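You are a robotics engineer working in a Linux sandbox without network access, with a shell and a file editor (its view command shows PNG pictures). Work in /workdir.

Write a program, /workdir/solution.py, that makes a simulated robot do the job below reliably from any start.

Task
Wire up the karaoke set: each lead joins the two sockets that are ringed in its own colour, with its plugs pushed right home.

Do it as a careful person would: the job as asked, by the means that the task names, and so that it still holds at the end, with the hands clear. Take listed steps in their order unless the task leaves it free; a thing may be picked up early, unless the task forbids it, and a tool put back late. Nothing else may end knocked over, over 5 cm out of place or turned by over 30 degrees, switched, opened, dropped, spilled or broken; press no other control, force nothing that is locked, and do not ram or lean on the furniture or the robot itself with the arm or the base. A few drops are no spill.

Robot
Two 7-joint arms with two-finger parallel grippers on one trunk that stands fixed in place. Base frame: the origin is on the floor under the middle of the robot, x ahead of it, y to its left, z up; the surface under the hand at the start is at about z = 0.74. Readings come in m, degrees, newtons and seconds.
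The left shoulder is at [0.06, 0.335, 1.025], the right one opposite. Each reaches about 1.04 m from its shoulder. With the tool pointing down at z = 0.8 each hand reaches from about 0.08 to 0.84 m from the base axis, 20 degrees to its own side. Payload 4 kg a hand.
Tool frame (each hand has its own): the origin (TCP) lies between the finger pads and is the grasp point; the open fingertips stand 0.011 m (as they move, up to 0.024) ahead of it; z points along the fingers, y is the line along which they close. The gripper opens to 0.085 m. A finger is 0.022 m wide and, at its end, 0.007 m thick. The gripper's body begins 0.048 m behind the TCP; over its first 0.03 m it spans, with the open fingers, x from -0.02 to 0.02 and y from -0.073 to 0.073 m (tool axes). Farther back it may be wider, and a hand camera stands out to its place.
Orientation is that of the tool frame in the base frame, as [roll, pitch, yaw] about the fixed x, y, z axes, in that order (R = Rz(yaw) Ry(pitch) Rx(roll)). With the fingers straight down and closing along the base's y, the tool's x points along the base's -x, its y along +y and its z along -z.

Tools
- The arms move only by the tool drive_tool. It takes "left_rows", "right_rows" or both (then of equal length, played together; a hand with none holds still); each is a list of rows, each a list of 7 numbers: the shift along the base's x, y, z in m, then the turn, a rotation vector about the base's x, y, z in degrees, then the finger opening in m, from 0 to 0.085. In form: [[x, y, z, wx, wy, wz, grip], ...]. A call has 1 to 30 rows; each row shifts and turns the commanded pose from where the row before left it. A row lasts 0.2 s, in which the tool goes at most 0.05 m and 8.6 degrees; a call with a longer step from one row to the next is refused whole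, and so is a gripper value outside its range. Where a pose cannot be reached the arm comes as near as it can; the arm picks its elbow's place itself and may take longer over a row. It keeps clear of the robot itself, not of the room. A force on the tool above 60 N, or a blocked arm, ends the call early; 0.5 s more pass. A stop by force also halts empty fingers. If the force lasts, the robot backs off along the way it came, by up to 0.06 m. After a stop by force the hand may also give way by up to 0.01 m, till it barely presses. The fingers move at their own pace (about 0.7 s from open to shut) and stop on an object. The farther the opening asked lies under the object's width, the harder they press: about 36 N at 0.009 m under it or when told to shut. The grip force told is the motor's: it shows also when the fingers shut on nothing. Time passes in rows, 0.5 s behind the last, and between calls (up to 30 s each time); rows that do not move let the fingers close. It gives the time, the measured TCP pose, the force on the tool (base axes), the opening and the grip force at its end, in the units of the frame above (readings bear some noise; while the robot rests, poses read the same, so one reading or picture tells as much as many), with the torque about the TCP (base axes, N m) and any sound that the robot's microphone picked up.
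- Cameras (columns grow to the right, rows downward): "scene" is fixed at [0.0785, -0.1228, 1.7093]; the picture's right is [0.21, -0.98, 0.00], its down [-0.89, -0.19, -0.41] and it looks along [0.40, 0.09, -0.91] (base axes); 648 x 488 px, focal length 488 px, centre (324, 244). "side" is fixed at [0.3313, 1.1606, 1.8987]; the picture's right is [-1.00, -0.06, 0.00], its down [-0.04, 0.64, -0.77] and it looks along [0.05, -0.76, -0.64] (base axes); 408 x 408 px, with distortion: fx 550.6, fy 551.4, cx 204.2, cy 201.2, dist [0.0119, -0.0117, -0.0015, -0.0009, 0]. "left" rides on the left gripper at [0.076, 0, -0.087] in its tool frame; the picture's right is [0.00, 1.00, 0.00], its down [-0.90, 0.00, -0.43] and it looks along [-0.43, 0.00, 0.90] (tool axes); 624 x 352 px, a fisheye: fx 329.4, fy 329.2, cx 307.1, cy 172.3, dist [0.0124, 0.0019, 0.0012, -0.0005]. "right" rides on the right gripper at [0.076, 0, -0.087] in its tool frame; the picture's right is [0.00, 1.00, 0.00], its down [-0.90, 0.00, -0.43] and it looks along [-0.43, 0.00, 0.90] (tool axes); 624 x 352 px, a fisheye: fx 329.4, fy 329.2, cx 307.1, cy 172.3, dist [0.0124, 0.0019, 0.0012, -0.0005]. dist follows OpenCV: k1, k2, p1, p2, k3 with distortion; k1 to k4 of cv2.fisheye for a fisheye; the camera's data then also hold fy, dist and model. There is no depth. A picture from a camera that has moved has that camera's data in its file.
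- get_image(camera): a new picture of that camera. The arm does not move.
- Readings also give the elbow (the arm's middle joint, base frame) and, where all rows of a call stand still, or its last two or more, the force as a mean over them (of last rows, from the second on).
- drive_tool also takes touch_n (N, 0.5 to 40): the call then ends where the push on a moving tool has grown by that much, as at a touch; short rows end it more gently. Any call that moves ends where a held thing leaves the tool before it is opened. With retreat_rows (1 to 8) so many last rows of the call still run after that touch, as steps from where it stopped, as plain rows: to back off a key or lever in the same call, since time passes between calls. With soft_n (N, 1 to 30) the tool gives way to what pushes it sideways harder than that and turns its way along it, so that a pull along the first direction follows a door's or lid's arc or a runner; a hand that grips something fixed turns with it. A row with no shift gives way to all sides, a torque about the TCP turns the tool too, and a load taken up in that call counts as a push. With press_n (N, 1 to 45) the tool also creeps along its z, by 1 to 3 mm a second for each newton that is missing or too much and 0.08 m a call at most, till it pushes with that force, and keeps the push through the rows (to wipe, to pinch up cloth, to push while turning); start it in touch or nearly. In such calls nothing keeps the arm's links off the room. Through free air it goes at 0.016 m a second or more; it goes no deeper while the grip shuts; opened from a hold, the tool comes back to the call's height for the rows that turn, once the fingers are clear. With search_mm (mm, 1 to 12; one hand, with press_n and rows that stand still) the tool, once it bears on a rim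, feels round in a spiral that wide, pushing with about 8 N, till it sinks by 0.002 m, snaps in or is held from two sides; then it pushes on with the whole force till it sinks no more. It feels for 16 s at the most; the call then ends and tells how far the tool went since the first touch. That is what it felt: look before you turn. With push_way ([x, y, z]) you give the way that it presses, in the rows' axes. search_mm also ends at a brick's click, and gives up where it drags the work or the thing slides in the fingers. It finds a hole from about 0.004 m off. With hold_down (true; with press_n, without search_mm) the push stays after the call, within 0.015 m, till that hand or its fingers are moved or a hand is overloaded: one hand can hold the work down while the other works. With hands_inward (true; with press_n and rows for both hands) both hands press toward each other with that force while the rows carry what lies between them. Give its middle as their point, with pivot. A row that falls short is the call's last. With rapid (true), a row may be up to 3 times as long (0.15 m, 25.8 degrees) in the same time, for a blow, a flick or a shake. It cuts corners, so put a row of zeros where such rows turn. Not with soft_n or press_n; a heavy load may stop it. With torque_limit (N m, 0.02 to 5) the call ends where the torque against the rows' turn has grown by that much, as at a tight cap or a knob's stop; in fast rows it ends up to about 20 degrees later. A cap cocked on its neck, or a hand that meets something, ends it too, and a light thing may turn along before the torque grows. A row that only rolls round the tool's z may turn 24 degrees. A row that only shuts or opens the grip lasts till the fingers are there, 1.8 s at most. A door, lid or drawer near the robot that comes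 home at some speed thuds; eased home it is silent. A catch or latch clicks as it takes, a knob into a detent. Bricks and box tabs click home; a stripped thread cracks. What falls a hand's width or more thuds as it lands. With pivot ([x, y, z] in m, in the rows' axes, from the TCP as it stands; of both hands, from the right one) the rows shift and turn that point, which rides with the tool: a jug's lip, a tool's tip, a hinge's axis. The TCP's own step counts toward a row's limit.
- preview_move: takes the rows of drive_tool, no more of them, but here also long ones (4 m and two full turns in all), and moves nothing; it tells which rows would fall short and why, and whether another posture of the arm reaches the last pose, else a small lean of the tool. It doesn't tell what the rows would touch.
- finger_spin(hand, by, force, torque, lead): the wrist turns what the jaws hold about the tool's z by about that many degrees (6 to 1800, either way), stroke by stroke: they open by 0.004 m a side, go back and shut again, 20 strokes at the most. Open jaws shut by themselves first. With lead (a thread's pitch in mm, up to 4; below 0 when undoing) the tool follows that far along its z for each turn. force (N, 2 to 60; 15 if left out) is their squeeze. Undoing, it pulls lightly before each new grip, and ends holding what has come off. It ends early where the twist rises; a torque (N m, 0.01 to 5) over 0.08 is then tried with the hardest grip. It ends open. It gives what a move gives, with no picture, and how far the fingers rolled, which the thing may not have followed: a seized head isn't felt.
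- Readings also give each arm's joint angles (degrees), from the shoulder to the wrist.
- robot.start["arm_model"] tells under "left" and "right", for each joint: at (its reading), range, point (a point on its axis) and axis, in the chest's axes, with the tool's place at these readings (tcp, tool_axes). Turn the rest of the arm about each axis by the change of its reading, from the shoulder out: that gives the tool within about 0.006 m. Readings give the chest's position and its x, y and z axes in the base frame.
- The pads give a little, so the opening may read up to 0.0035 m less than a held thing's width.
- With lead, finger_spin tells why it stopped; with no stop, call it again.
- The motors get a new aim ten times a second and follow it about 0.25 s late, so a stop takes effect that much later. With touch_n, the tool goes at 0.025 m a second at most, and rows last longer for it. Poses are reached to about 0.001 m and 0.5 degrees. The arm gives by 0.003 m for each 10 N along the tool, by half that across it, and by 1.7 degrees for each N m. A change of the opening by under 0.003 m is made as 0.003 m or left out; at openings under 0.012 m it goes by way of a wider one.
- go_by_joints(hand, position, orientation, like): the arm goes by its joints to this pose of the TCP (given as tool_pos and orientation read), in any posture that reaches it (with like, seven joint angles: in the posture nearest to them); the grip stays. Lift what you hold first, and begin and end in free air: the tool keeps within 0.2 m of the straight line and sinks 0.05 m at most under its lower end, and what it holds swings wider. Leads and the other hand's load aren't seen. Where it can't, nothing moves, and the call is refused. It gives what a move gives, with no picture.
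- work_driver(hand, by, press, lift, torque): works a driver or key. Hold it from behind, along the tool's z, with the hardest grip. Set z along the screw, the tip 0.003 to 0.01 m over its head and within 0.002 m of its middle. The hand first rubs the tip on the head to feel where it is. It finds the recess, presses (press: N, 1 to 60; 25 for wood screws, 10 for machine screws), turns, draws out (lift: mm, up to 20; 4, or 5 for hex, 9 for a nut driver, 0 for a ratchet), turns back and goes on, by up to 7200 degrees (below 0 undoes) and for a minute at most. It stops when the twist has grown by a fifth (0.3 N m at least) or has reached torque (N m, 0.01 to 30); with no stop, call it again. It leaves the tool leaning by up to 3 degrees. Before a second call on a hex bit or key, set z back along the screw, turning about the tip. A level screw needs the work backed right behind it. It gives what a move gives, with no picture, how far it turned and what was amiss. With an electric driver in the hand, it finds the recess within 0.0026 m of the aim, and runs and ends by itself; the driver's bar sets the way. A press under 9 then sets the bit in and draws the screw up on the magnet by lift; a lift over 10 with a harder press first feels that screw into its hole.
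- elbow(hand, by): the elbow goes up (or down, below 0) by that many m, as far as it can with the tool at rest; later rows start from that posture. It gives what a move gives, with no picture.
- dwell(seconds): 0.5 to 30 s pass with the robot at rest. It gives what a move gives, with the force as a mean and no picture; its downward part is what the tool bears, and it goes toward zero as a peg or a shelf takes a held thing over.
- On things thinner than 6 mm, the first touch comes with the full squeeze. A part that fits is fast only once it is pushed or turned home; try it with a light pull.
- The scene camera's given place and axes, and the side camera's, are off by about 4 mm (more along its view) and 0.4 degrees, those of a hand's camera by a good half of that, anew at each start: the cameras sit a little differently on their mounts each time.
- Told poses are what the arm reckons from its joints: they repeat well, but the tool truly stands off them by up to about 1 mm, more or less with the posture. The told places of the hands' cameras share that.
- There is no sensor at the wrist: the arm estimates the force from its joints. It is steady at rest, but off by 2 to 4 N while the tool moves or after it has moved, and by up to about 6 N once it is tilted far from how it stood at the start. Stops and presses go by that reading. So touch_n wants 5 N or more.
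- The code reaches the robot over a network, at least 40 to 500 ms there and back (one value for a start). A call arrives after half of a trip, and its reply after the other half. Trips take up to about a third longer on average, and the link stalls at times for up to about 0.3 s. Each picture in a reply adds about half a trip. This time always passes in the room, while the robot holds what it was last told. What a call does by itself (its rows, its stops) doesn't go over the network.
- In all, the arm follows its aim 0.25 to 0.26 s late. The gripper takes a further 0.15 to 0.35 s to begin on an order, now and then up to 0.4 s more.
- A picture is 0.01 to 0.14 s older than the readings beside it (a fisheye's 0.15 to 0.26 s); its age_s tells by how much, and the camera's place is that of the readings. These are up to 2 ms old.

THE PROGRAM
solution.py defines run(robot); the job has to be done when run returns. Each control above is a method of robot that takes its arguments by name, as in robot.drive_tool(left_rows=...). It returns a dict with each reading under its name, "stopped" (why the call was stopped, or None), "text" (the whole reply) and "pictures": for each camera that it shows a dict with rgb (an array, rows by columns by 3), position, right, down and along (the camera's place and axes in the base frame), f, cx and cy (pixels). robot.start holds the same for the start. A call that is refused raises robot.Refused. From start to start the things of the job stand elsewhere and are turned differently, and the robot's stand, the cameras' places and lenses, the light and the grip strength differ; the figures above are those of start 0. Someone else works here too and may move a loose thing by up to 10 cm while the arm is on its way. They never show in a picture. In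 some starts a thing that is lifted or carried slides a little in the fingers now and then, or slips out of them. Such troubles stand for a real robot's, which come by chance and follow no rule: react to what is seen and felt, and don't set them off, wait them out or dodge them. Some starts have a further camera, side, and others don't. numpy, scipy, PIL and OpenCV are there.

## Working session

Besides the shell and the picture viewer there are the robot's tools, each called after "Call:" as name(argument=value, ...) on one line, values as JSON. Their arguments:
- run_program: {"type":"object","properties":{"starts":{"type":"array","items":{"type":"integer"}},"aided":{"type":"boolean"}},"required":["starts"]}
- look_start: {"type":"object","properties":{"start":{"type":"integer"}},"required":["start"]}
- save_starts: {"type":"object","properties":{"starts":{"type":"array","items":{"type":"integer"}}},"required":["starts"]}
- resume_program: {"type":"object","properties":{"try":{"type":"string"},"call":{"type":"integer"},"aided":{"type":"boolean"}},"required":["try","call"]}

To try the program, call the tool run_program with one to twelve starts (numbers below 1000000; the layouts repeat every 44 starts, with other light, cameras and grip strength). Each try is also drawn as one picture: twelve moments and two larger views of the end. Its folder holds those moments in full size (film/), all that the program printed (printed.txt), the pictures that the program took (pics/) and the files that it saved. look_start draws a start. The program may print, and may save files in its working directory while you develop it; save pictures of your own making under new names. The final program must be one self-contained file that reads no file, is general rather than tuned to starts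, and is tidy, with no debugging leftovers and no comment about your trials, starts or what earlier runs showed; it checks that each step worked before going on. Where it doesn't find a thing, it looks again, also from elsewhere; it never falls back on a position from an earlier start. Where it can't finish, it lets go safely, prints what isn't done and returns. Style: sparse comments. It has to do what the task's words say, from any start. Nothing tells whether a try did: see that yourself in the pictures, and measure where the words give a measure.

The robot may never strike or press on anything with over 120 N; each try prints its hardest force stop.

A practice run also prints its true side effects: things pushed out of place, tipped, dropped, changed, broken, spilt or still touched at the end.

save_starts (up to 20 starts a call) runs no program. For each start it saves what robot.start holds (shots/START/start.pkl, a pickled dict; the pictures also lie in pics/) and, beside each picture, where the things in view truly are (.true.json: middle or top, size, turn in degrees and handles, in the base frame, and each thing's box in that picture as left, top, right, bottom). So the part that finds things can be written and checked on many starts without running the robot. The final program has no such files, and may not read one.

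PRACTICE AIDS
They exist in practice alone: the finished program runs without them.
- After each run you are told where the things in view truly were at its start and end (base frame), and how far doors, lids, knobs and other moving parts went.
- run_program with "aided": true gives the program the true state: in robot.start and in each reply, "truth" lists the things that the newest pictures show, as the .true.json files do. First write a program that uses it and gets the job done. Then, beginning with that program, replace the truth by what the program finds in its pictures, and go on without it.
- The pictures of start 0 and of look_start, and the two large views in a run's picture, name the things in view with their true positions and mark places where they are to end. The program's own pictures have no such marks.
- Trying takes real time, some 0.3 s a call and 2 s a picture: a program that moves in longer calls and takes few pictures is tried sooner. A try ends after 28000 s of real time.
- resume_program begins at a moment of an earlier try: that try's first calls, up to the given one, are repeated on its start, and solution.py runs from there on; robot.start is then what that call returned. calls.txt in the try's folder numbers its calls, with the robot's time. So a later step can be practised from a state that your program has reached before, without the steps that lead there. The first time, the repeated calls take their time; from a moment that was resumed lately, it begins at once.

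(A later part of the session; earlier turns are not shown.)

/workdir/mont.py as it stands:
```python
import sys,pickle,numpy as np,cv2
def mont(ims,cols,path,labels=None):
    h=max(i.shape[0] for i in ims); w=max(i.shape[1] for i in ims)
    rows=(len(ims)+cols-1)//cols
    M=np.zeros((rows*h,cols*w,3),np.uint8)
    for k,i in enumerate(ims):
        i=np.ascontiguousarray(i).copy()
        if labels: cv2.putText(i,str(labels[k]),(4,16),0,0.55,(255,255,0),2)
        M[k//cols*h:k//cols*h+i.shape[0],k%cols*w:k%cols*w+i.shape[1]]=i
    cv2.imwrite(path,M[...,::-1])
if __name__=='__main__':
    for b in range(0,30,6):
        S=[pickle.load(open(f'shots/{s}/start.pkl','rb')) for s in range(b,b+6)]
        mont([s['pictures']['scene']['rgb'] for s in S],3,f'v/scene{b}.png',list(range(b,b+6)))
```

```bash
cd /workdir; mkdir -p src; cat > src/a_geom.py <<'E'
"""Wires up the karaoke set: each lead is plugged into the two sockets of its colour."""
import itertools

import cv2
import numpy as np
from scipy import ndimage
from scipy.optimize import least_squares
from scipy.spatial.transform import Rotation

UP = np.array([0.0, 0.0, 1.0])
HANDS = ("left", "right")
TABLE = 0.74
SOCKET_Z = TABLE + 0.04


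# ---------------------------------------------------------------- geometry

def unit(v):
    v = np.asarray(v, float)
    return v / np.linalg.norm(v, axis=-1, keepdims=True)


def wrap(degrees):
    return (degrees + 180.0) % 360.0 - 180.0


def ahead(heading):
    return np.array([np.cos(np.radians(heading)), np.sin(np.radians(heading)), 0.0])


def beside(heading):
    return ahead(heading + 90.0)


def heading_of(v):
    return float(np.degrees(np.arctan2(v[1], v[0])))


def turn(axis, degrees):
    return Rotation.from_rotvec(np.asarray(axis) * np.radians(degrees)).as_matrix()


def turn_between(a, b):
    return Rotation.from_matrix(b @ np.swapaxes(a, -1, -2)).as_rotvec(degrees=True)


def hand_axes(heading, tilt, roll=0.0):
    """Fingers tilted from straight down toward the heading, the camera on that side."""
    a, t = ahead(heading), np.radians(tilt)
    z, x = a * np.sin(t) - UP * np.cos(t), a * np.cos(t) + UP * np.sin(t)
    return turn(a, roll) @ np.column_stack([x, np.cross(z, x), z])


def between(a, b, step=0.04, degrees=12.0):
    """Poses from after a up to b."""
    w = turn_between(a[1], b[1])
    n = int(max(1, np.ceil(np.linalg.norm(b[0] - a[0]) / step), np.ceil(np.linalg.norm(w) / degrees)))
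    return [(a[0] + (b[0] - a[0]) * k / n, turn(w, k / n) @ a[1]) for k in range(1, n + 1)]

E
cat > src/b_arm.py <<'E'

# ---------------------------------------------------------------- arms

# Balls that cover the hand, in the tool frame: x, y, z, radius.
HAND_BALLS = np.array([
    [0, 0.012, 0.012, 0.013], [0, -0.012, 0.012, 0.013],
    [0, 0.035, -0.030, 0.022], [0, -0.035, -0.030, 0.022],
    [0, 0.040, -0.060, 0.022], [0, -0.040, -0.060, 0.022],
    [0, 0, -0.090, 0.042], [0, 0, -0.130, 0.046],
    [0.082, 0, -0.098, 0.024], [-0.045, 0, -0.110, 0.028],
    [0.062, 0.028, -0.155, 0.022], [0.062, -0.028, -0.155, 0.022]])
# Balls along the links: first joint, second joint, share of the way, radius.
LINK_BALLS = [(1, 3, 0.25, 0.06), (1, 3, 0.5, 0.055), (1, 3, 0.75, 0.06), (1, 3, 1.0, 0.068),
              (3, 5, 0.3, 0.055), (3, 5, 0.65, 0.05), (3, 5, 1.0, 0.06),
              (5, 6, 0.4, 0.048), (5, 6, 0.8, 0.048)]
RADII = np.r_[[b[3] for b in LINK_BALLS], HAND_BALLS[:, 3]]
SWIVELS = np.radians(np.arange(-90, 91, 6.0))


def about(axis, angles):
    k = np.array([[0, -axis[2], axis[1]], [axis[2], 0, -axis[0]], [-axis[1], axis[0], 0]])
    return np.eye(3) + np.sin(angles)[:, None, None] * k + (1 - np.cos(angles))[:, None, None] * (k @ k)


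class Arm:
    """Kinematics of one arm; joint angles come in rows, in degrees."""

    def __init__(self, model, origin, axes):
        self.limits = np.array(model["range"], float)
        self.points = np.array(model["point"]) @ axes + origin
        self.axes = unit(np.array(model["axis"]) @ axes)
        self.tcp = np.array(model["tcp"]) @ axes + origin
        self.tool = Rotation.from_matrix((np.array(model["tool_axes"]) @ axes).T).as_matrix()
        self.tcp, self.tool, self.points, self.axes = (v[0] for v in self.fk(-np.array(model["at"])))
        self.signs = np.sign(self.axes[:, 1] + self.axes[:, 2])

    def fk(self, q):
        q = np.radians(np.atleast_2d(q))
        r, t = np.tile(np.eye(3), (len(q), 1, 1)), np.zeros((len(q), 3))
        points, axes = [], []
        for i in range(7):
            points.append(r @ self.points[i] + t)
            axes.append(r @ self.axes[i])
            r = r @ about(self.axes[i], q[:, i])
            t = points[-1] - r @ self.points[i]
        return r @ self.tcp + t, r @ self.tool, np.stack(points, 1), np.stack(axes, 1)

    def track(self, q, pose, rounds=3):
        """The least joint motion to the pose, as the controller makes it, and what is left over."""
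        for k in range(rounds + 1):
            p, r, points, axes = self.fk(q)
            e = np.c_[pose[0] - p, 0.3 * np.radians(turn_between(r, pose[1]))]
            if k == rounds:
                return q, np.linalg.norm(e, axis=1)
            jt = np.concatenate([np.cross(axes, p[:, None] - points), 0.3 * axes], 2)
            dq = jt @ np.linalg.solve(np.swapaxes(jt, 1, 2) @ jt + 2e-5 * np.eye(6), e[..., None])
            q = q + np.clip(np.degrees(dq[..., 0]), -15, 15)

    def postures(self, pose):
        """Joint angles for the pose, for every place of the elbow and both ways of the wrist."""
        shoulder = self.points[1]
        upper, fore, hand = self.points[3, 2] - shoulder[2], self.points[5, 2] - self.points[3, 2], self.tcp[2] - self.points[5, 2]
        reach = pose[0] - hand * pose[1][:, 2] - shoulder
        d = np.linalg.norm(reach)
        if not upper - fore + 0.05 < d < upper + fore - 0.005:
            return np.zeros((0, 7))
        u = reach / d
        v = unit(UP - u[2] * u)
        c = (upper ** 2 + d ** 2 - fore ** 2) / (2 * upper * d)
        e1 = u * c + np.sqrt(1 - c * c) * (np.outer(np.cos(SWIVELS), v) + np.outer(np.sin(SWIVELS), np.cross(u, v)))
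        r, angles = np.tile(np.eye(3), (len(e1), 1, 1)), []
        for link in (e1, (reach - upper * e1) / fore, np.tile(pose[1][:, 2], (len(e1), 1))):
            f = np.einsum("nji,nj->ni", r, link)
            angles += [np.arctan2(f[:, 1], f[:, 0]), np.arccos(np.clip(f[:, 2], -1, 1))]
            r = r @ about(UP, angles[-2]) @ about((0, 1, 0), angles[-1])
        m = np.swapaxes(r, 1, 2) @ pose[1] @ self.tool.T
        q = np.degrees(np.column_stack(angles + [np.arctan2(m[:, 1, 0], m[:, 0, 0])])) * self.signs
        q = np.r_[q, q * [1, 1, 1, 1, 1, -1, 1] + [0, 0, 0, 0, 180, 0, 180]]
        q, miss = self.track(wrap(q), pose, 2)
        return q[(miss < 0.002) & (self.slack(q) > 1.0)]

    def slack(self, q):
        q = np.atleast_2d(q)
        room = np.minimum(q - self.limits[:, 0], self.limits[:, 1] - q)
        return (room * [1, 1, 1, 2.5, 1, 1, 1]).min(1)

    def balls(self, q):
        p, r, points, _ = self.fk(q)
        links = np.stack([points[:, a] * (1 - s) + points[:, b] * s for a, b, s, _ in LINK_BALLS], 1)
        return np.concatenate([links, p[:, None] + HAND_BALLS[:, :3] @ np.swapaxes(r, 1, 2)], 1)


class Room:
    """What an arm has to keep clear of."""

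    def __init__(self, arm, boxes, wall, other):
        self.arm, self.boxes, self.wall, self.other = arm, boxes, wall, other

    def gaps(self, q):
        """Least gap of the links and least gap of the hand, the fingertips aside, and theirs."""
        c = self.arm.balls(q)
        d = np.minimum(c[..., 1] - self.wall, c[..., 2] - TABLE)
        d = np.minimum(d, np.hypot(c[..., 0], c[..., 1]) - 0.08)
        for centre, heading, half in self.boxes:
            local = np.abs((c - centre) @ turn(UP, heading)) - half
            d = np.minimum(d, np.linalg.norm(np.maximum(local, 0), axis=-1) + np.minimum(local.max(-1), 0))
        apart = np.linalg.norm(c[:, :, None] - self.other, axis=-1) - RADII - 0.02
        d = np.minimum(d, apart.min(-1))
        own = np.linalg.norm(c[:, 6:, None] - (self.arm.points[1] - np.outer([0, 0.1, 0.2], UP)), axis=-1) - 0.065
        d[:, 6:] = np.minimum(d[:, 6:], own.min(-1))
        d = d - RADII
        n = len(LINK_BALLS)
        return d[:, :n].min(1), d[:, n + 2:].min(1), d[:, n:n + 2].min(1)

    def cost(self, q):
        links, hand, _ = self.gaps(q)
        slack = self.arm.slack(q)
        cost = (np.maximum(0.06 - links, 0) / 0.02) ** 2 + (np.maximum(0.015 - hand, 0) / 0.008) ** 2
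        cost += (np.maximum(20 - slack, 0) / 8) ** 2 + (q[:, 2] / 70) ** 2
        cost += 3 * np.exp(-(q[:, 5] / 15) ** 2) * np.sin(np.radians(q[:, 4])) ** 2
        return np.where((links < 0.015) | (hand < 0.002) | (slack < 4), np.inf, cost)

    def follow(self, poses, start=None):
        """The easiest run of postures through the poses, and its cost."""
        last = None if start is None else np.atleast_2d(start)
        total, steps = np.zeros(1), []
        for pose in poses:
            q = self.arm.postures(pose)
            cost = self.cost(q) if len(q) else np.zeros(0)
            q, cost = q[np.isfinite(cost)], cost[np.isfinite(cost)]
            if not len(q):
                return None, np.inf
            if last is None:
                back, total = np.zeros(len(q), int), cost
            else:
                sums = total + (((q[:, None] - last) / 20) ** 2).sum(-1)
                back, total = sums.argmin(1), sums.min(1) + cost
            steps.append((q, back))
            last = q
        k, path = int(total.argmin()), []
        for q, back in reversed(steps):
            path.append(q[k])
            k = back[k]
        return np.array(path[::-1]), float(total.min())

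    def passable(self, a, b, margin=0.02):
        """Whether the joints can go straight from a to b; near the ends as close as the ends are."""
        s = np.linspace(0, 1, int(np.abs(b - a).max() / 3) + 3)
        q = a + s[:, None] * (b - a)
        p = self.arm.fk(q)[0]
        line = p[0] + s[:, None] * (p[-1] - p[0])
        if np.linalg.norm(p - line, axis=1).max() > 0.17 or p[:, 2].min() < min(p[0, 2], p[-1, 2]) - 0.03:
            return False
        for gap in self.gaps(q):
            need = np.minimum(margin, np.minimum(gap[0] + 0.15 * s, gap[-1] + 0.15 * (1 - s)) - 0.003)
            if (gap < need).any():
                return False
        return True

E
cat > ex2.py <<'E'
import pickle,time
np.set_printoptions(precision=4,suppress=True,linewidth=170)
def rpy(o): return Rotation.from_euler('xyz',o,degrees=True).as_matrix()
def truth_boxes(T):
    B=[]
    for t in T:
        if t['name'] in('disc player','powered speaker','small screen','desk microphone'):
            h=t['yaw']+90;c=np.array(t['centre']);n=t['name'];s=t['size']
            if n in('disc player','powered speaker'): B.append((c,h,np.array([.075,s[0]/2,s[2]/2])))
            elif n=='small screen':
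                B.append((np.r_[c[:2],.777],h,np.array([.075,.0925,.037])));B.append((np.r_[c[:2],.89]+.02*ahead(h),h,np.array([.03,.0925,.075])))
            else:
                B.append((np.r_[c[:2],.777],h,np.array([.075,.04,.037])));B.append((np.r_[c[:2],.92]+.02*ahead(h),h,np.array([.05,.03,.095])))
    return B
class Bot:
    def __init__(s,robot):
        s.r=robot;s.last=dict(robot.start);s.log=[];s.grip={h:min(0.085,s.last[h+'_grip_width']) for h in HANDS}
        s.arms={h:Arm(robot.start['arm_model'][h],np.array(s.last['chest position']),np.array(s.last['chest axes'])) for h in HANDS}
        s.T=robot.start.get('truth',[]);s.boxes=truth_boxes(s.T)
        s.wall=[t for t in s.T if t['name']=='powered speaker'][0]['centre'][1]-0.29
        s.known=set(s.last)
    def pose(s,h): return np.array(s.last[h+'_tool_pos']),rpy(s.last[h+'_orientation'])
    def q(s,h): return np.array(s.last[h+'_joint angles'])
    def room(s,h):
        o='left' if h=='right' else 'right'
        return Room(s.arms[h],s.boxes,s.wall,s.arms[o].balls(s.q(o))[0])
    def show(s,tag,h):
        L=s.last
        print(tag,h[0],'t',L['clock'],L[h+'_tool_pos'],L[h+'_orientation'],'F',L[h+'_ft_force'],'g',L[h+'_grip_width'],L[h+'_grip_force'],'q',[round(x) for x in L[h+'_joint angles']],L['stopped'] or '',s.extra or '')
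    def call(s,name,**kw):
        o=getattr(s.r,name)(**kw); s.last.update(o)
        s.extra=[l for l in o['text'].split('\n') if l.split(':')[0] not in s.known and 'allow a turn' not in l and 'stops so far' not in l]
        return o
    def move(s,h,p=None,R=None,grip=None,v=0.04,w=8,tag='mv',still=0,**kw):
        p0,R0=s.pose(h);p=p0 if p is None else np.array(p);R=R0 if R is None else R
        if grip is not None:s.grip[h]=grip
        d=p-p0;r=turn_between(R0,R)
        n=int(max(1,np.ceil(np.linalg.norm(d)/v),np.ceil(np.linalg.norm(r)/w)))
        rows=[[*map(float,d/n),*map(float,r/n),s.grip[h]]]*n+[[0,0,0,0,0,0,s.grip[h]]]*still
        for i in range(0,len(rows),30):
            o=s.call('drive_tool',**{h+'_rows':rows[i:i+30]},**kw)
            if o['stopped']:break
        s.show(tag,h);return o
    def shift(s,h,d,grip=None,n=1,still=0,tag='sh',**kw):
        if grip is not None:s.grip[h]=grip
        o=s.call('drive_tool',**{h+'_rows':[[*map(float,np.array(d)/n),0,0,0,s.grip[h]]]*n+[[0,0,0,0,0,0,s.grip[h]]]*still},**kw);s.show(tag,h);return o
    def joints(s,h,q,pose=None):
        p,R=pose or [v[0] for v in s.arms[h].fk(q)[:2]]
        ok=s.room(h).passable(s.q(h),q)
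        s.call('go_by_joints',hand=h,position=p.tolist(),orientation=Rotation.from_matrix(R).as_euler('xyz',degrees=True).tolist(),like=q.tolist())
        s.show('J ok=%s dq=%.1f'%(ok,np.abs(s.q(h)-q).max()),h)
    def go(s,h,p,R):
        pose=(np.array(p),R);path,c=s.room(h).follow([pose]*1)
        q=s.arms[h].postures(pose);c=s.room(h).cost(q)+(((q-s.q(h))/100)**2).sum(1)
        s.joints(h,q[c.argmin()],pose)
    def pic(s,cam,tag):
        o=s.r.get_image(camera=cam);c=o['pictures'][cam]
        s.log.append((tag,cam,c,{k:v for k,v in s.last.items() if k not in('pictures','arm_model')},o.get('truth')));pickle.dump(s.log,open('log.pkl','wb'));return o
def tplugs(T,col):
    out=[]
    for t in T:
        if t['name']==col+' plug':
            h=t['yaw']+(90 if col in('red','blue') else -90);L=t['size'][2];pin=.03 if col=='blue' else .01
            out.append((np.r_[t['centre'][:2],TABLE+t['size'][0]/2]+ahead(h)*(L/2-pin),h))
    return out
def grasp_pose(front,h,tilt):
    t=np.radians(tilt);p=front-ahead(h)*(0.024*np.sin(t)+0.011*np.cos(t)+0.004);p[2]=TABLE+0.0005+0.024*np.cos(t)+0.011*np.sin(t)
    return p,hand_axes(h,tilt)
E
cat > e2.py <<'E'
def run(robot):
    b=Bot(robot)
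    b.go('right',[0.40,-0.25,1.05],hand_axes(30,0))
    b.go('left',[0.45,0.15,1.0],hand_axes(-30,10))
    front,h=tplugs(b.T,'yellow')[1]
    g=grasp_pose(front,h,45)
    sock=np.array([0.61,0.005,0.78])
    R1=hand_axes(0,45);off=g[1].T@(front-g[0]);home=(sock-R1@off,R1)
    pre=(home[0]-[0.03,0,0],R1)
    over=(g[0]+UP*0.05,g[1]);over2=(pre[0]+[-0.02,0,0.02],R1)
    poses=[g,over]+between(over,over2)+[pre,home]
    t0=time.time();path,c=b.room('left').follow(poses);print(path.round(0),c,time.time()-t0)
    b.joints('left',path[1],over)
    b.move('left',*over,grip=0.03)
    b.move('left',*g,v=0.02,still=2);b.pic('left','open')
    b.shift('left',[0,0,0],grip=0.0,still=2);b.pic('left','shut')
    b.move('left',*over);b.pic('left','up')
    n=len(poses)-3
    for k in (n//2,n): b.joints('left',path[k],poses[k])
    b.move('left',*pre,still=2);b.pic('left','pre')
    b.go('right',[0.50,-0.17,0.86],hand_axes(70,50));b.pic('right','side0')
    b.go('right',[0.50,-0.17,0.86],hand_axes(80,85));b.pic('right','side1')
    b.go('right',[0.52,-0.10,0.79],hand_axes(80,75));b.pic('right','side2')
    b.shift('left',[0.017,0,0],still=2);b.pic('left','near');b.pic('right','near_s')
    for i in range(12):
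        b.shift('left',[0.002,0,0],still=2)
        if i in(3,7,11): b.pic('left','in%d'%i);b.pic('right','ins%d'%i)
        if abs(b.last['left_ft_force'][0])>35:break
    b.shift('left',[0,0,0],grip=0.03,still=2);b.pic('left','rel');o=b.pic('right','rels')
    b.shift('left',[-0.03,0,0.03],n=2)
    print(o.get('truth'))
E
cat src/a_geom.py src/b_arm.py ex2.py e2.py > solution.py
```

```text
(no output)
```

Call:
run_program(starts=[0], aided=true)

```text
start 0: the program ran to its end; ended at 80 s after 45 calls; force stops 0; side effects: none; picture: runs/004_start0/film.png
truly, at the start (base frame, m): yellow lead middle [0.471, 0.194, 0.743]; yellow plug middle [0.439, 0.057, 0.746], turned -2.0 degrees; yellow plug middle [0.494, 0.055, 0.746], turned -2.0 degrees; white lead middle [0.395, 0.034, 0.743]; white plug middle [0.367, -0.1, 0.746], turned -7.0 degrees; white plug middle [0.422, -0.107, 0.746], turned -7.0 degrees; red lead middle [0.442, -0.349, 0.743]; red plug middle [0.363, -0.234, 0.746], turned 23.0 degrees; red plug middle [0.413, -0.212, 0.746], turned 23.0 degrees; blue lead middle [0.56, -0.408, 0.743]; blue plug middle [0.515, -0.264, 0.747], turned 7.0 degrees; blue plug middle [0.57, -0.258, 0.747], turned 7.0 degrees; powered speaker middle [0.685, -0.245, 0.865], turned -90.0 degrees; small screen middle [0.685, 0.14, 0.853], turned -90.0 degrees; desk microphone middle [0.685, -0.388, 0.876], turned -90.0 degrees; disc player middle [0.685, -0.05, 0.777], turned -90.0 degrees
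truly, at the end (base frame, m): yellow lead middle [0.5, 0.125, 0.748]; yellow plug middle [0.43, 0.038, 0.747], turned 7.0 degrees; yellow plug middle [0.591, 0.005, 0.78], turned 88.0 degrees; white lead middle [0.395, 0.034, 0.743]; white plug middle [0.367, -0.1, 0.746], turned -7.0 degrees; white plug middle [0.422, -0.107, 0.747], turned -7.0 degrees; red lead middle [0.442, -0.349, 0.743]; red plug middle [0.363, -0.234, 0.746], turned 23.0 degrees; red plug middle [0.413, -0.212, 0.746], turned 23.0 degrees; blue lead middle [0.56, -0.408, 0.743]; blue plug middle [0.515, -0.264, 0.747], turned 7.0 degrees; blue plug middle [0.57, -0.258, 0.747], turned 7.0 degrees; disc player middle [0.686, -0.051, 0.777], turned -90.0 degrees; small screen middle [0.685, 0.14, 0.853], turned -90.0 degrees; powered speaker middle [0.685, -0.245, 0.865], turned -90.0 degrees; desk microphone middle [0.685, -0.388, 0.876], turned -90.0 degrees
, -34, 109, -74, -56, 46]  ['hardest press of base, trunk or arm so far: 65 N']
[{'name': 'yellow lead', 'centre': [0.5, 0.125, 0.748], 'corners': [[0.542, 0.212, 0.742], [0.444, 0.16, 0.742], [0.427, 0.059, 0.747], [0.569, 0.006, 0.778]], 'top_z': 0.778}, {'name': 'yellow plug', 'centre': [0.43, 0.038, 0.747], 'size': [0.013, 0.013, 0.048], 'yaw': 7.0, 'tilt': 90, 'foot_top_z': [0.74, 0.753]}, {'name': 'yellow plug', 'centre': [0.591, 0.005, 0.78], 'size': [0.013, 0.013, 0.048], 'yaw': 88.0, 'tilt': 95, 'foot_top_z': [0.771, 0.789]}, {'name': 'white lead', 'centre': [0.395, 0.034, 0.743], 'corners': [[0.413, 0.127, 0.742], [0.373, 0.131, 0.742], [0.37, -0.079, 0.746], [0.424, -0.085, 0.746]], 'top_z': 0.746}, {'name': 'white plug', 'centre': [0.367, -0.1, 0.746], 'size': [0.013, 0.013, 0.048], 'yaw': -7.0, 'tilt': 90, 'foot_top_z': [0.74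, 0.753]}, {'name': 'white plug', 'centre': [0.422, -0.107, 0.747], 'size': [0.013, 0.013, 0.048], 'yaw': -7.0, 'tilt': 90, 'foot_top_z': [0.74, 0.753]}, {'name': 'red lead', 'centre': [0.442, -0.349, 0.743], 'corners': [[0.422, -0.232, 0.746], [0.371, -0.254, 0.746], [0.457, -0.443, 0.742], [0.499, -0.425, 0.742]], 'top_z': 0.746}, {'name': 'red plug', 'centre': [0.363, -0.234, 0.746], 'size': [0.013, 0.013, 0.048], 'yaw': 23.0, 'tilt': 90, 'foot_top_z': [0.74, 0.753]}, {'name': 'red plug', 'centre': [0.413, -0.212, 0.746], 'size': [0.013, 0.013, 0.048], 'yaw': 23.0, 'tilt': 90, 'foot_top_z': [0.74, 0.753]}, {'name': 'blue lead', 'centre': [0.56, -0.408, 0.743], 'corners': [[0.574, -0.29, 0.747], [0.519, -0.296, 0.747], [0.544, -0.501, 0.742], [0.59, -0.5, 0.742]], 'top_z': 0.747}, {'name': 'blue plug', 'centre': [0.515, -0.264, 0.747], 'size': [0.015, 0.015, 0.068], 'yaw': 7.0, 'tilt': 90, 'foot_top_z': [0.74, 0.755]}, {'name': 'blue plug', 'centre': [0.57, -0.258, 0.747], 'size': [0.015, 0.015, 0.068], 'yaw': 7.0, 'tilt': 90, 'foot_top_z': [0.74, 0.755]}, {'name': 'disc player', 'centre': [0.686, -0.051, 0.777], 'size': [0.19, 0.15, 0.074], 'yaw': -90.0, 'tilt': 0, 'foot_top_z': [0.74, 0.814]}, {'name': 'small screen', 'centre': [0.685, 0.14, 0.853], 'size': [0.185, 0.15, 0.225], 'yaw': -90.0, 'tilt': 0, 'foot_top_z': [0.74, 0.965]}, {'name': 'powered speaker', 'centre': [0.685, -0.245, 0.865], 'size': [0.165, 0.15, 0.25], 'yaw': -90.0, 'tilt': 0, 'foot_top_z': [0.74, 0.99]}, {'name': 'desk microphone', 'centre': [0.685, -0.388, 0.876], 'size': [0.08, 0.15, 0.273], 'yaw': -90.0, 'tilt': 0, 'foot_top_z': [0.74, 1.013]}]
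```

```bash
cd /workdir; head -n -1 runs/004_start0/printed.txt | cut -c1-360 | sed "s/'hardest press of base, trunk or arm so far: [0-9]* N'//"; cat > sh.py <<'E'
import sys,pickle
from mont import mont
L=pickle.load(open(sys.argv[1]+'/log.pkl','rb'));D={l[0]:l[2] for l in L};ks=sys.argv[2:] or list(D)
mont([D[k]['rgb'] for k in ks],3,'v/a.png',ks)
E
python3 sh.py runs/004_start0 shut pre side1 side2 near in3 in11 ins11 rels
```

```text
J ok=False dq=0.6 r t 7.1 [0.4, -0.2499, 1.0497] [179.7, -0.1, 30.1] F [1.3, -0.2, 0.5] g 0.0853 0.0 q [63, 8, 57, 101, -7, 75, 26]  
J ok=True dq=2.3 l t 14.9 [0.4505, 0.15, 0.9997] [-179.9, -9.8, -29.9] F [-0.7, -1.4, -0.9] g 0.0853 0.1 q [22, 13, -2, 102, 0, 56, 6]  
[[-24.  66. -47. 106.  -9.  20. 100.]
 [-26.  60. -51. 106.  -7.  24.  94.]
 [-26.  59. -52. 114.  -8.   9.  86.]
 [-24.  58. -53. 120. -19.  -6.  85.]
 [-19.  57. -54. 125. -22. -22.  76.]
 [-12.  57. -54. 128. -29. -37.  68.]
 [ -1.  53. -48. 128. -34. -46.  54.]
 [ 12.  50. -41. 126. -45. -51.  44.]
 [ 19.  51. -40. 120. -59. -57.  42.]
 [ 26.  52. -39. 113. -72. -62.  41.]
 [ 25.  55. -38. 110. -69. -61.  41.]
 [ 23.  56. -37. 106. -69. -58.  46.]] 13.902613686450602 0.04053664207458496
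J ok=True dq=0.5 l t 20.3 [0.4947, 0.0695, 0.8153] [179.8, -45.0, -92.0] F [0.6, -1.8, -0.9] g 0.0853 0.0 q [-26, 60, -51, 106, -6, 24, 93]  
mv l t 21.9 [0.4945, 0.0702, 0.8152] [-179.5, -44.9, -92.0] F [1.2, -1.6, -0.4] g 0.0303 0.0 q [-26, 60, -51, 107, -6, 23, 93]  
mv l t 23.7 [0.4938, 0.0692, 0.765] [179.8, -45.0, -92.0] F [1.1, -0.9, -0.5] g 0.0303 0.0 q [-25, 67, -49, 106, -4, 20, 96]  ['left_mean force: [1.2, -0.99, -0.56]', 'right_mean force: [-0.44, -1.49, -0.43]']
sh l t 26.0 [0.494, 0.0693, 0.7652] [179.8, -45.0, -92.0] F [1.1, -0.9, -0.4] g 0.0129 35.9 q [-25, 67, -49, 106, -4, 20, 96]  ['left_mean force: [1.12, -0.87, -0.44]', 'right_mean force: [-0.4, -1.45, -0.41]']
mv l t 27.9 [0.4949, 0.0699, 0.8153] [179.8, -45.0, -92.0] F [0.8, -1.7, -0.6] g 0.0129 35.8 q [-26, 60, -51, 106, -6, 24, 93]  
J ok=True dq=1.7 l t 31.7 [0.5085, 0.0452, 0.8167] [179.9, -45.0, -57.4] F [-0.2, -1.7, -1.0] g 0.0129 35.4 q [-19, 57, -53, 125, -20, -22, 74]  
J ok=True dq=2.5 l t 35.8 [0.5307, 0.0049, 0.8188] [-179.9, -45.0, -0.2] F [-0.7, -0.8, -0.9] g 0.0129 35.6 q [28, 51, -37, 113, -73, -60, 41]  
mv l t 37.3 [0.5518, 0.005, 0.7985] [-179.9, -45.0, -0.2] F [-1.0, -1.6, -0.6] g 0.0129 36.0 q [27, 54, -35, 110, -70, -59, 41]  ['left_mean force: [-0.51, -1.72, -0.88]', 'right_mean force: [-0.56, -0.84, -0.48]']
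J ok=True dq=0.8 r t 45.3 [0.5003, -0.1703, 0.8603] [-179.7, -49.9, 69.8] F [0.4, -1.5, -0.6] g 0.0853 0.0 q [10, 40, 27, 123, -88, 66, 155]  
J ok=True dq=4.0 r t 49.3 [0.4958, -0.1542, 0.866] [168.5, -83.3, 93.9] F [0.9, -2.9, -0.8] g 0.0853 0.1 q [-21, 64, -4, 110, -77, 82, 174] stopped (right hand): the arm was blocked (upper arm on something outside); the commanded pose is now the measured one ['the right upper arm leant on something, up to 65 N', 'hardest press of base, trunk or arm so far: 6
J ok=False dq=2.7 r t 52.6 [0.5198, -0.0995, 0.7897] [-179.2, -75.0, 79.3] F [0.3, -3.1, 0.2] g 0.0853 0.0 q [18, 76, 38, 109, -107, 110, 170]  []
sh l t 54.5 [0.5693, 0.005, 0.7984] [-179.9, -45.0, -0.2] F [-1.5, -2.0, -0.7] g 0.0129 36.3 q [26, 54, -34, 108, -70, -57, 43]  ['left_mean force: [-1.36, -2.25, -0.87]', 'right_mean force: [0.31, -3.2, 0.2]', ]
sh l t 56.8 [0.5711, 0.0054, 0.7986] [-179.9, -45.0, -0.2] F [-1.3, -1.7, 0.1] g 0.0129 35.6 q [26, 54, -34, 108, -70, -57, 43]  ['left_mean force: [-1.4, -1.75, 0.0]', 'right_mean force: [0.31, -3.21, 0.19]', ]
sh l t 58.2 [0.573, 0.005, 0.799] [-179.9, -45.0, -0.2] F [-1.7, -1.2, 0.8] g 0.0129 35.4 q [26, 54, -34, 108, -70, -56, 43]  ['left_mean force: [-1.7, -1.22, 0.62]', 'right_mean force: [0.32, -3.21, 0.2]', ]
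sh l t 59.6 [0.5731, 0.005, 0.7991] [-179.8, -44.9, -0.3] F [-4.4, -1.1, 1.3] g 0.0129 35.7 q [26, 54, -34, 108, -70, -56, 44]  ['left_mean force: [-4.31, -1.04, 1.42]', 'right_mean force: [0.33, -3.21, 0.2]', ]
sh l t 61.0 [0.5731, 0.0051, 0.7992] [-179.8, -44.7, -0.3] F [-7.6, -0.7, 2.2] g 0.0129 36.0 q [25, 54, -34, 108, -70, -56, 44]  ['left_mean force: [-7.57, -0.7, 2.34]', 'right_mean force: [0.37, -3.2, 0.19]', ]
sh l t 63.4 [0.575, 0.0048, 0.799] [-179.8, -44.8, -0.2] F [-7.5, 0.0, 1.5] g 0.0129 36.0 q [25, 54, -34, 107, -70, -56, 44]  ['left_mean force: [-7.5, -0.05, 1.49]', 'right_mean force: [0.45, -3.23, 0.32]', ]
sh l t 64.8 [0.5762, 0.0049, 0.7989] [-179.8, -44.7, -0.2] F [-9.1, -0.4, 1.8] g 0.0129 35.9 q [25, 54, -34, 107, -70, -56, 44]  ['left_mean force: [-9.18, -0.31, 1.81]', 'right_mean force: [0.43, -3.21, 0.31]', ]
sh l t 66.2 [0.5766, 0.0049, 0.7988] [-179.7, -44.6, -0.3] F [-11.9, 0.5, 2.8] g 0.0129 35.8 q [25, 54, -34, 107, -70, -56, 45]  ['left_mean force: [-11.71, 0.51, 2.81]', 'right_mean force: [0.44, -3.19, 0.31]', ]
sh l t 67.6 [0.5773, 0.0048, 0.7978] [-179.6, -44.3, -0.4] F [-14.1, 1.0, 2.8] g 0.0129 35.6 q [25, 54, -34, 107, -71, -55, 45]  ['left_mean force: [-14.07, 1.01, 2.85]', 'right_mean force: [0.44, -3.21, 0.3]', ]
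sh l t 69.9 [0.5777, 0.0046, 0.7973] [-179.5, -44.1, -0.5] F [-17.5, 2.1, 2.9] g 0.0129 35.7 q [25, 54, -34, 106, -71, -55, 46]  ['left_mean force: [-17.47, 2.17, 3.0]', 'right_mean force: [0.44, -3.23, 0.32]', ]
sh l t 71.3 [0.5783, 0.0043, 0.7968] [-179.6, -44.0, -0.5] F [-18.0, 1.5, 2.4] g 0.0129 35.8 q [25, 55, -34, 106, -71, -55, 46]  ['left_mean force: [-18.01, 1.52, 2.48]', 'right_mean force: [0.44, -3.23, 0.31]', ]
sh l t 72.8 [0.5788, 0.0043, 0.7967] [-179.5, -43.7, -0.5] F [-21.6, 2.4, 3.4] g 0.0129 35.9 q [25, 54, -34, 106, -72, -54, 46]  ['left_mean force: [-21.54, 2.24, 3.32]', 'right_mean force: [0.45, -3.24, 0.3]', ]
sh l t 74.2 [0.579, 0.0044, 0.7966] [-179.5, -43.6, -0.6] F [-23.5, 2.3, 3.9] g 0.0129 35.8 q [25, 54, -34, 106, -72, -54, 47]  ['left_mean force: [-23.58, 2.4, 4.16]', 'right_mean force: [0.43, -3.21, 0.29]', ]
sh l t 77.8 [0.579, 0.0046, 0.7969] [-179.6, -43.5, -0.5] F [-0.8, -2.1, -0.3] g 0.0303 0.0 q [25, 54, -34, 106, -72, -54, 47]  ['left_mean force: [-0.88, -2.18, -0.27]', 'right_mean force: [0.73, -2.3, 1.04]', ]
sh l t 79.9 [0.563, 0.0058, 0.8289] [-179.9, -45.1, -0.4] F [-0.9, -2.1, 0.1] g 0.0303 0.1 q [26, 50, -34, 109, -74, -56, 46]  []
```

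View /workdir/v/a.png

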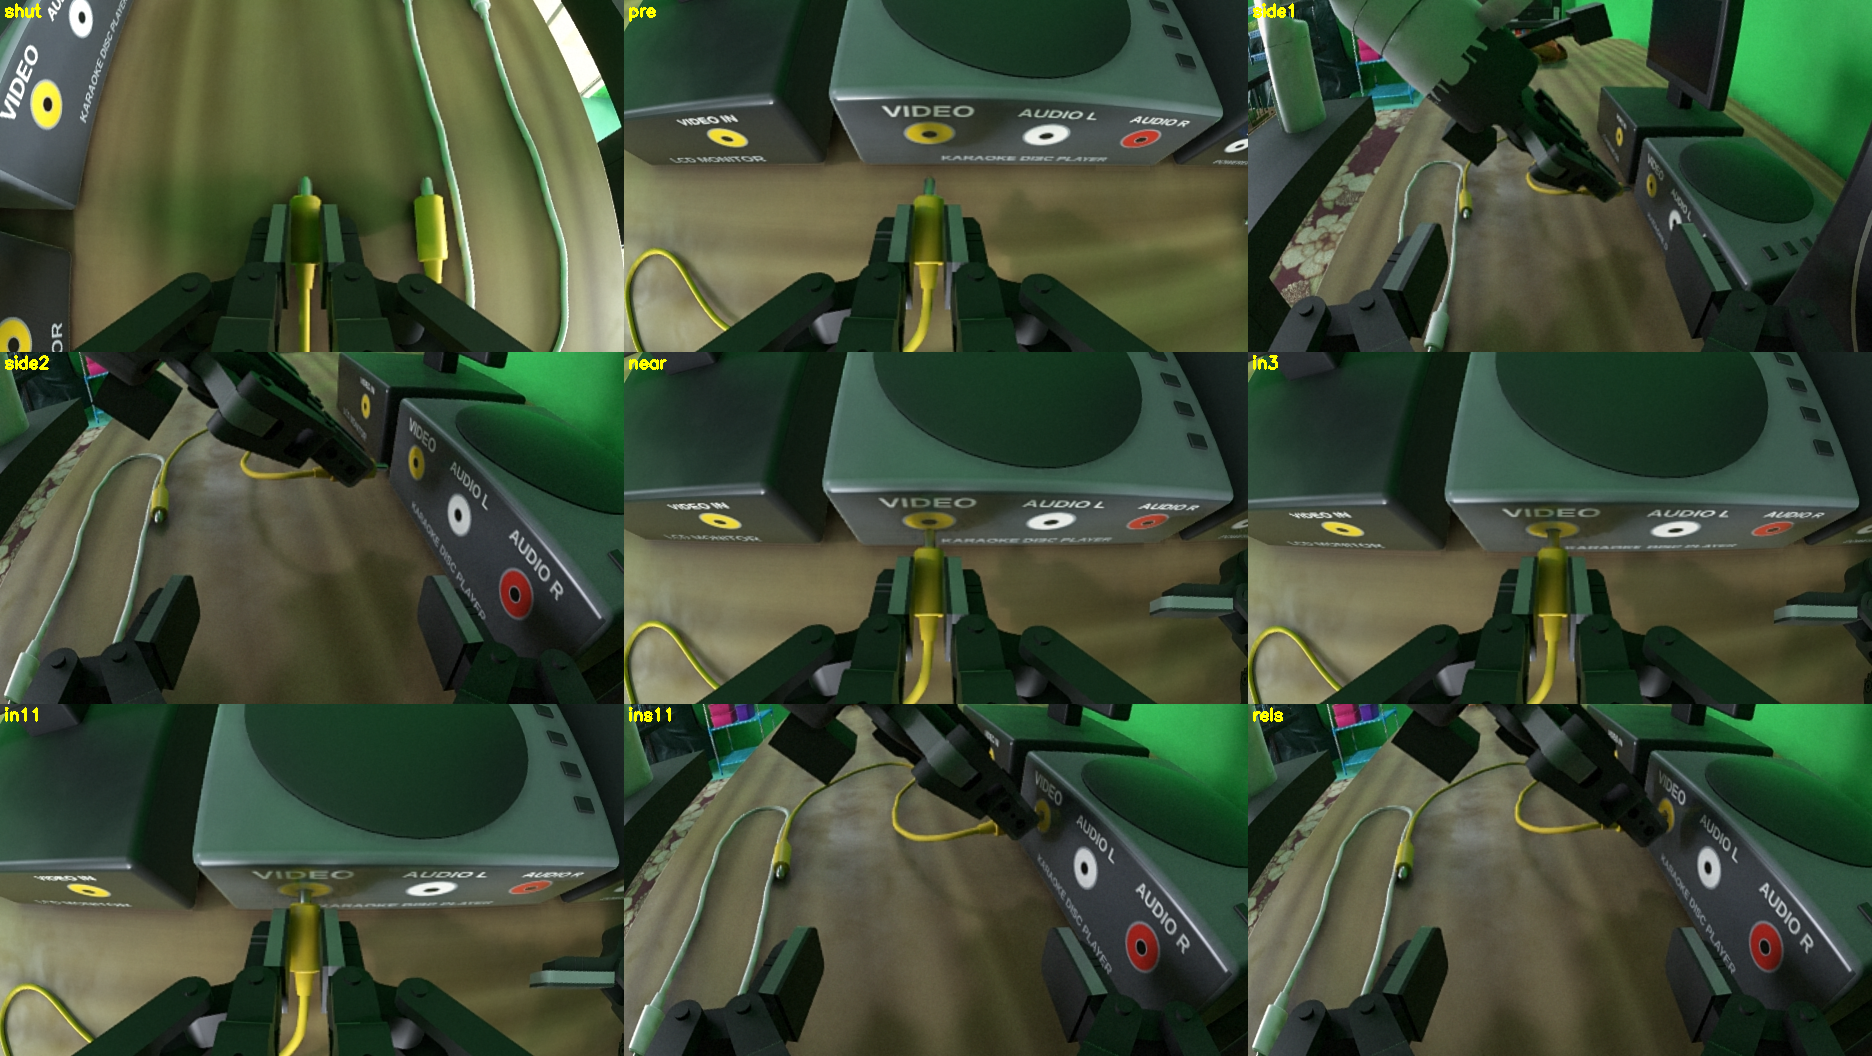

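```bash
cd /workdir; sed -n '17,45p' runs/004_start0/calls.txt | tr '\n' ';'; cat >> ex2.py <<'E'
def tp(o,col):
    return [(t['centre'],t['yaw'],t['tilt']) for t in o.get('truth',[]) if t['name']==col+' plug' or t['name']==col]
E
sed -i "s/s.wall=\[t for t in s.T if t\['name'\]=='powered speaker'\]\[0\]\['centre'\]\[1\]-0.29/s.wall=([t['centre'][1] for t in s.T if t['name']=='powered speaker']+[-0.195])[0]-0.29/" ex2.py
cat > e3.py <<'E'
def run(robot):
    b=Bot(robot);b.grip['left']=0.0
    print(list(robot.start))
    for i in range(10):
        b.shift('left',[0.002,0,0],still=2)
        o=b.pic('left','p%d'%i);print(tp(o,'yellow'),tp(o,'disc player'))
        if abs(b.last['left_ft_force'][0])>45 or b.last['stopped']:break
    b.shift('left',[0,0,0],grip=0.03,still=2);b.pic('left','rel');o=b.pic('right','rels')
    b.shift('left',[-0.03,0,0.03],n=2);b.pic('left','back');o=b.pic('right','backs')
    print(tp(o,'yellow'));print('.'*1500)
E
cat src/a_geom.py src/b_arm.py ex2.py e3.py > solution.py
```

```text
17 49.3 s go_by_joints;18 49.6 s get_image;19 52.6 s go_by_joints;20 53.0 s get_image;21 54.5 s drive_tool;22 54.8 s get_image;23 55.3 s get_image;24 56.8 s drive_tool;25 58.2 s drive_tool;26 59.6 s drive_tool;27 61.0 s drive_tool;28 61.4 s get_image;29 61.8 s get_image;30 63.4 s drive_tool;31 64.8 s drive_tool;32 66.2 s drive_tool;33 67.6 s drive_tool;34 67.9 s get_image;35 68.3 s get_image;36 69.9 s drive_tool;37 71.3 s drive_tool;38 72.8 s drive_tool;39 74.2 s drive_tool;40 74.5 s get_image;41 75.0 s get_image;42 77.8 s drive_tool;43 78.1 s get_image;44 78.5 s get_image;45 79.9 s drive_tool;
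```

Call:
resume_program(try="004_start0", call=39, aided=true)

```text
start 0: the program ran to its end; ended at 99 s after 26 calls; force stops 0; side effects: none; picture: runs/005_start0/film.png
truly, at the start (base frame, m): yellow lead middle [0.471, 0.194, 0.743]; yellow plug middle [0.439, 0.057, 0.746], turned -2.0 degrees; yellow plug middle [0.494, 0.055, 0.746], turned -2.0 degrees; white lead middle [0.395, 0.034, 0.743]; white plug middle [0.367, -0.1, 0.746], turned -7.0 degrees; white plug middle [0.422, -0.107, 0.746], turned -7.0 degrees; red lead middle [0.442, -0.349, 0.743]; red plug middle [0.363, -0.234, 0.746], turned 23.0 degrees; red plug middle [0.413, -0.212, 0.746], turned 23.0 degrees; blue lead middle [0.56, -0.408, 0.743]; blue plug middle [0.515, -0.264, 0.747], turned 7.0 degrees; blue plug middle [0.57, -0.258, 0.747], turned 7.0 degrees; powered speaker middle [0.685, -0.245, 0.865], turned -90.0 degrees; small screen middle [0.685, 0.14, 0.853], turned -90.0 degrees; desk microphone middle [0.685, -0.388, 0.876], turned -90.0 degrees; disc player middle [0.685, -0.05, 0.777], turned -90.0 degrees
truly, at the end (base frame, m): yellow lead middle [0.5, 0.124, 0.748]; yellow plug middle [0.429, 0.037, 0.747], turned 6.0 degrees; yellow plug middle [0.591, 0.004, 0.78], turned 90.0 degrees; white lead middle [0.395, 0.034, 0.743]; white plug middle [0.367, -0.1, 0.746], turned -7.0 degrees; white plug middle [0.422, -0.107, 0.747], turned -7.0 degrees; red lead middle [0.442, -0.349, 0.743]; red plug middle [0.363, -0.234, 0.746], turned 23.0 degrees; red plug middle [0.413, -0.212, 0.746], turned 23.0 degrees; blue lead middle [0.56, -0.408, 0.743]; blue plug middle [0.515, -0.264, 0.747], turned 7.0 degrees; blue plug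 middle [0.57, -0.258, 0.747], turned 7.0 degrees; disc player middle [0.686, -0.051, 0.777], turned -90.0 degrees; small screen middle [0.685, 0.14, 0.853], turned -90.0 degrees; powered speaker middle [0.685, -0.245, 0.865], turned -90.0 degrees; desk microphone middle [0.685, -0.388, 0.876], turned -90.0 degrees
178.9, -43.1, -0.8] F [-40.1, 5.2, 5.2] g 0.0129 35.9 q [24, 55, -34, 104, -73, -54, 49]  
[([0.43, 0.038, 0.747], 7.0, 90), ([0.591, 0.004, 0.778], 89.0, 100)] [([0.686, -0.051, 0.777], -90.0, 0)]
sh l t 90.9 [0.5861, 0.0038, 0.7951] [-178.9, -43.0, -0.8] F [-43.1, 6.2, 7.0] g 0.0129 36.5 q [24, 55, -34, 104, -73, -54, 50]  
[([0.43, 0.038, 0.747], 7.0, 90), ([0.591, 0.004, 0.778], 90.0, 100)] [([0.686, -0.051, 0.777], -90.0, 0)]
sh l t 92.8 [0.5861, 0.0038, 0.7951] [-179.0, -42.9, -0.7] F [-44.8, 6.9, 8.6] g 0.0129 36.1 q [24, 55, -34, 104, -73, -54, 50]  
[([0.43, 0.038, 0.747], 7.0, 90), ([0.591, 0.004, 0.778], 90.0, 100)] [([0.686, -0.051, 0.777], -90.0, 0)]
sh l t 96.0 [0.5861, 0.004, 0.7952] [-179.1, -42.7, -0.6] F [-1.2, -2.2, -0.4] g 0.0296 0.2 q [24, 55, -34, 104, -73, -53, 50]  
sh l t 98.1 [0.5834, 0.0058, 0.8287] [-179.9, -44.8, -0.1] F [-0.5, -1.5, 0.1] g 0.0296 0.1 q [24, 51, -34, 106, -74, -54, 49]  
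[([0.429, 0.037, 0.747], 6.0, 90), ([0.591, 0.004, 0.78], 90.0, 96)]
............................................................................................................................................................................................................................................................................................................................................................................................................................................................................................................................................................................................................................................................................................................................................................................................................................................................................................................................................................................................................................................................................................................................................................................................................................................................................................................................................................................................................................................................................................................................................................
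```

```bash
cd /workdir; head -n -1 runs/005_start0/printed.txt | cut -c1-130 | tail -n +2; python3 - <<'E'
import pickle,cv2
from mont import mont
L=pickle.load(open('runs/005_start0/log.pkl','rb'));D={l[0]:l[2]['rgb'] for l in L}
L=pickle.load(open('runs/004_start0/log.pkl','rb'));D.update({'o'+l[0]:l[2]['rgb'] for l in L})
def z(k,x,y): return cv2.resize(D[k][y-60:y+60,x-60:x+60],None,fx=4,fy=4,interpolation=cv2.INTER_CUBIC)
mont([z('onear',305,210),z('oin11',305,210),z('p9',305,210),z('rel',305,210),z('oside2',370,110),z('oins11',400,110),z('rels',400,110),z('backs',400,110)],4,'v/a.png')
E
```

```text
sh l t 75.6 [0.5816, 0.0044, 0.7959] [-179.5, -43.6, -0.6] F [-24.4, 3.2, 3.3] g 0.0129 36.1 q [25, 55, -34, 105, -72, -54, 47]  
[([0.43, 0.038, 0.747], 7.0, 90), ([0.591, 0.005, 0.778], 89.0, 100)] [([0.686, -0.051, 0.777], -90.0, 0)]
sh l t 77.5 [0.5825, 0.0043, 0.7958] [-179.5, -43.5, -0.7] F [-24.9, 2.5, 2.4] g 0.0129 36.2 q [25, 55, -34, 105, -72, -54, 47]  
[([0.43, 0.038, 0.747], 7.0, 90), ([0.591, 0.005, 0.778], 89.0, 100)] [([0.686, -0.051, 0.777], -90.0, 0)]
sh l t 79.4 [0.5838, 0.0043, 0.7954] [-179.4, -43.5, -0.7] F [-26.6, 3.9, 3.1] g 0.0129 35.8 q [25, 55, -33, 105, -72, -54, 48]  
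[([0.43, 0.038, 0.747], 7.0, 90), ([0.591, 0.004, 0.778], 89.0, 100)] [([0.686, -0.051, 0.777], -90.0, 0)]
sh l t 81.3 [0.5844, 0.0042, 0.7953] [-179.4, -43.4, -0.7] F [-28.6, 4.4, 3.8] g 0.0129 35.6 q [25, 55, -33, 105, -72, -54, 48]  
[([0.43, 0.038, 0.747], 7.0, 90), ([0.592, 0.004, 0.778], 89.0, 101)] [([0.686, -0.051, 0.777], -90.0, 0)]
sh l t 83.2 [0.5852, 0.0041, 0.7952] [-179.4, -43.2, -0.7] F [-31.4, 4.7, 3.5] g 0.0129 35.9 q [25, 55, -33, 105, -72, -53, 48]  
[([0.43, 0.038, 0.747], 7.0, 90), ([0.592, 0.004, 0.778], 89.0, 101)] [([0.686, -0.051, 0.777], -90.0, 0)]
sh l t 85.1 [0.586, 0.0041, 0.795] [-179.4, -43.1, -0.7] F [-33.0, 4.9, 3.5] g 0.0129 35.4 q [24, 55, -33, 104, -72, -53, 48]  
[([0.43, 0.038, 0.747], 7.0, 90), ([0.592, 0.004, 0.778], 89.0, 101)] [([0.686, -0.051, 0.777], -90.0, 0)]
sh l t 87.0 [0.5861, 0.004, 0.795] [-179.3, -43.1, -0.6] F [-35.8, 5.0, 3.9] g 0.0129 35.6 q [25, 55, -33, 104, -73, -53, 48]  
[([0.43, 0.038, 0.747], 7.0, 90), ([0.592, 0.004, 0.778], 89.0, 101)] [([0.686, -0.051, 0.777], -90.0, 0)]
sh l t 89.0 [0.5861, 0.0039, 0.795] [-178.9, -43.1, -0.8] F [-40.1, 5.2, 5.2] g 0.0129 35.9 q [24, 55, -34, 104, -73, -54, 49]  
[([0.43, 0.038, 0.747], 7.0, 90), ([0.591, 0.004, 0.778], 89.0, 100)] [([0.686, -0.051, 0.777], -90.0, 0)]
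sh l t 90.9 [0.5861, 0.0038, 0.7951] [-178.9, -43.0, -0.8] F [-43.1, 6.2, 7.0] g 0.0129 36.5 q [24, 55, -34, 104, -73, -54, 50]  
[([0.43, 0.038, 0.747], 7.0, 90), ([0.591, 0.004, 0.778], 90.0, 100)] [([0.686, -0.051, 0.777], -90.0, 0)]
sh l t 92.8 [0.5861, 0.0038, 0.7951] [-179.0, -42.9, -0.7] F [-44.8, 6.9, 8.6] g 0.0129 36.1 q [24, 55, -34, 104, -73, -54, 50]  
[([0.43, 0.038, 0.747], 7.0, 90), ([0.591, 0.004, 0.778], 90.0, 100)] [([0.686, -0.051, 0.777], -90.0, 0)]
sh l t 96.0 [0.5861, 0.004, 0.7952] [-179.1, -42.7, -0.6] F [-1.2, -2.2, -0.4] g 0.0296 0.2 q [24, 55, -34, 104, -73, -53, 50]  
sh l t 98.1 [0.5834, 0.0058, 0.8287] [-179.9, -44.8, -0.1] F [-0.5, -1.5, 0.1] g 0.0296 0.1 q [24, 51, -34, 106, -74, -54, 49]  
[([0.429, 0.037, 0.747], 6.0, 90), ([0.591, 0.004, 0.78], 90.0, 96)]
```

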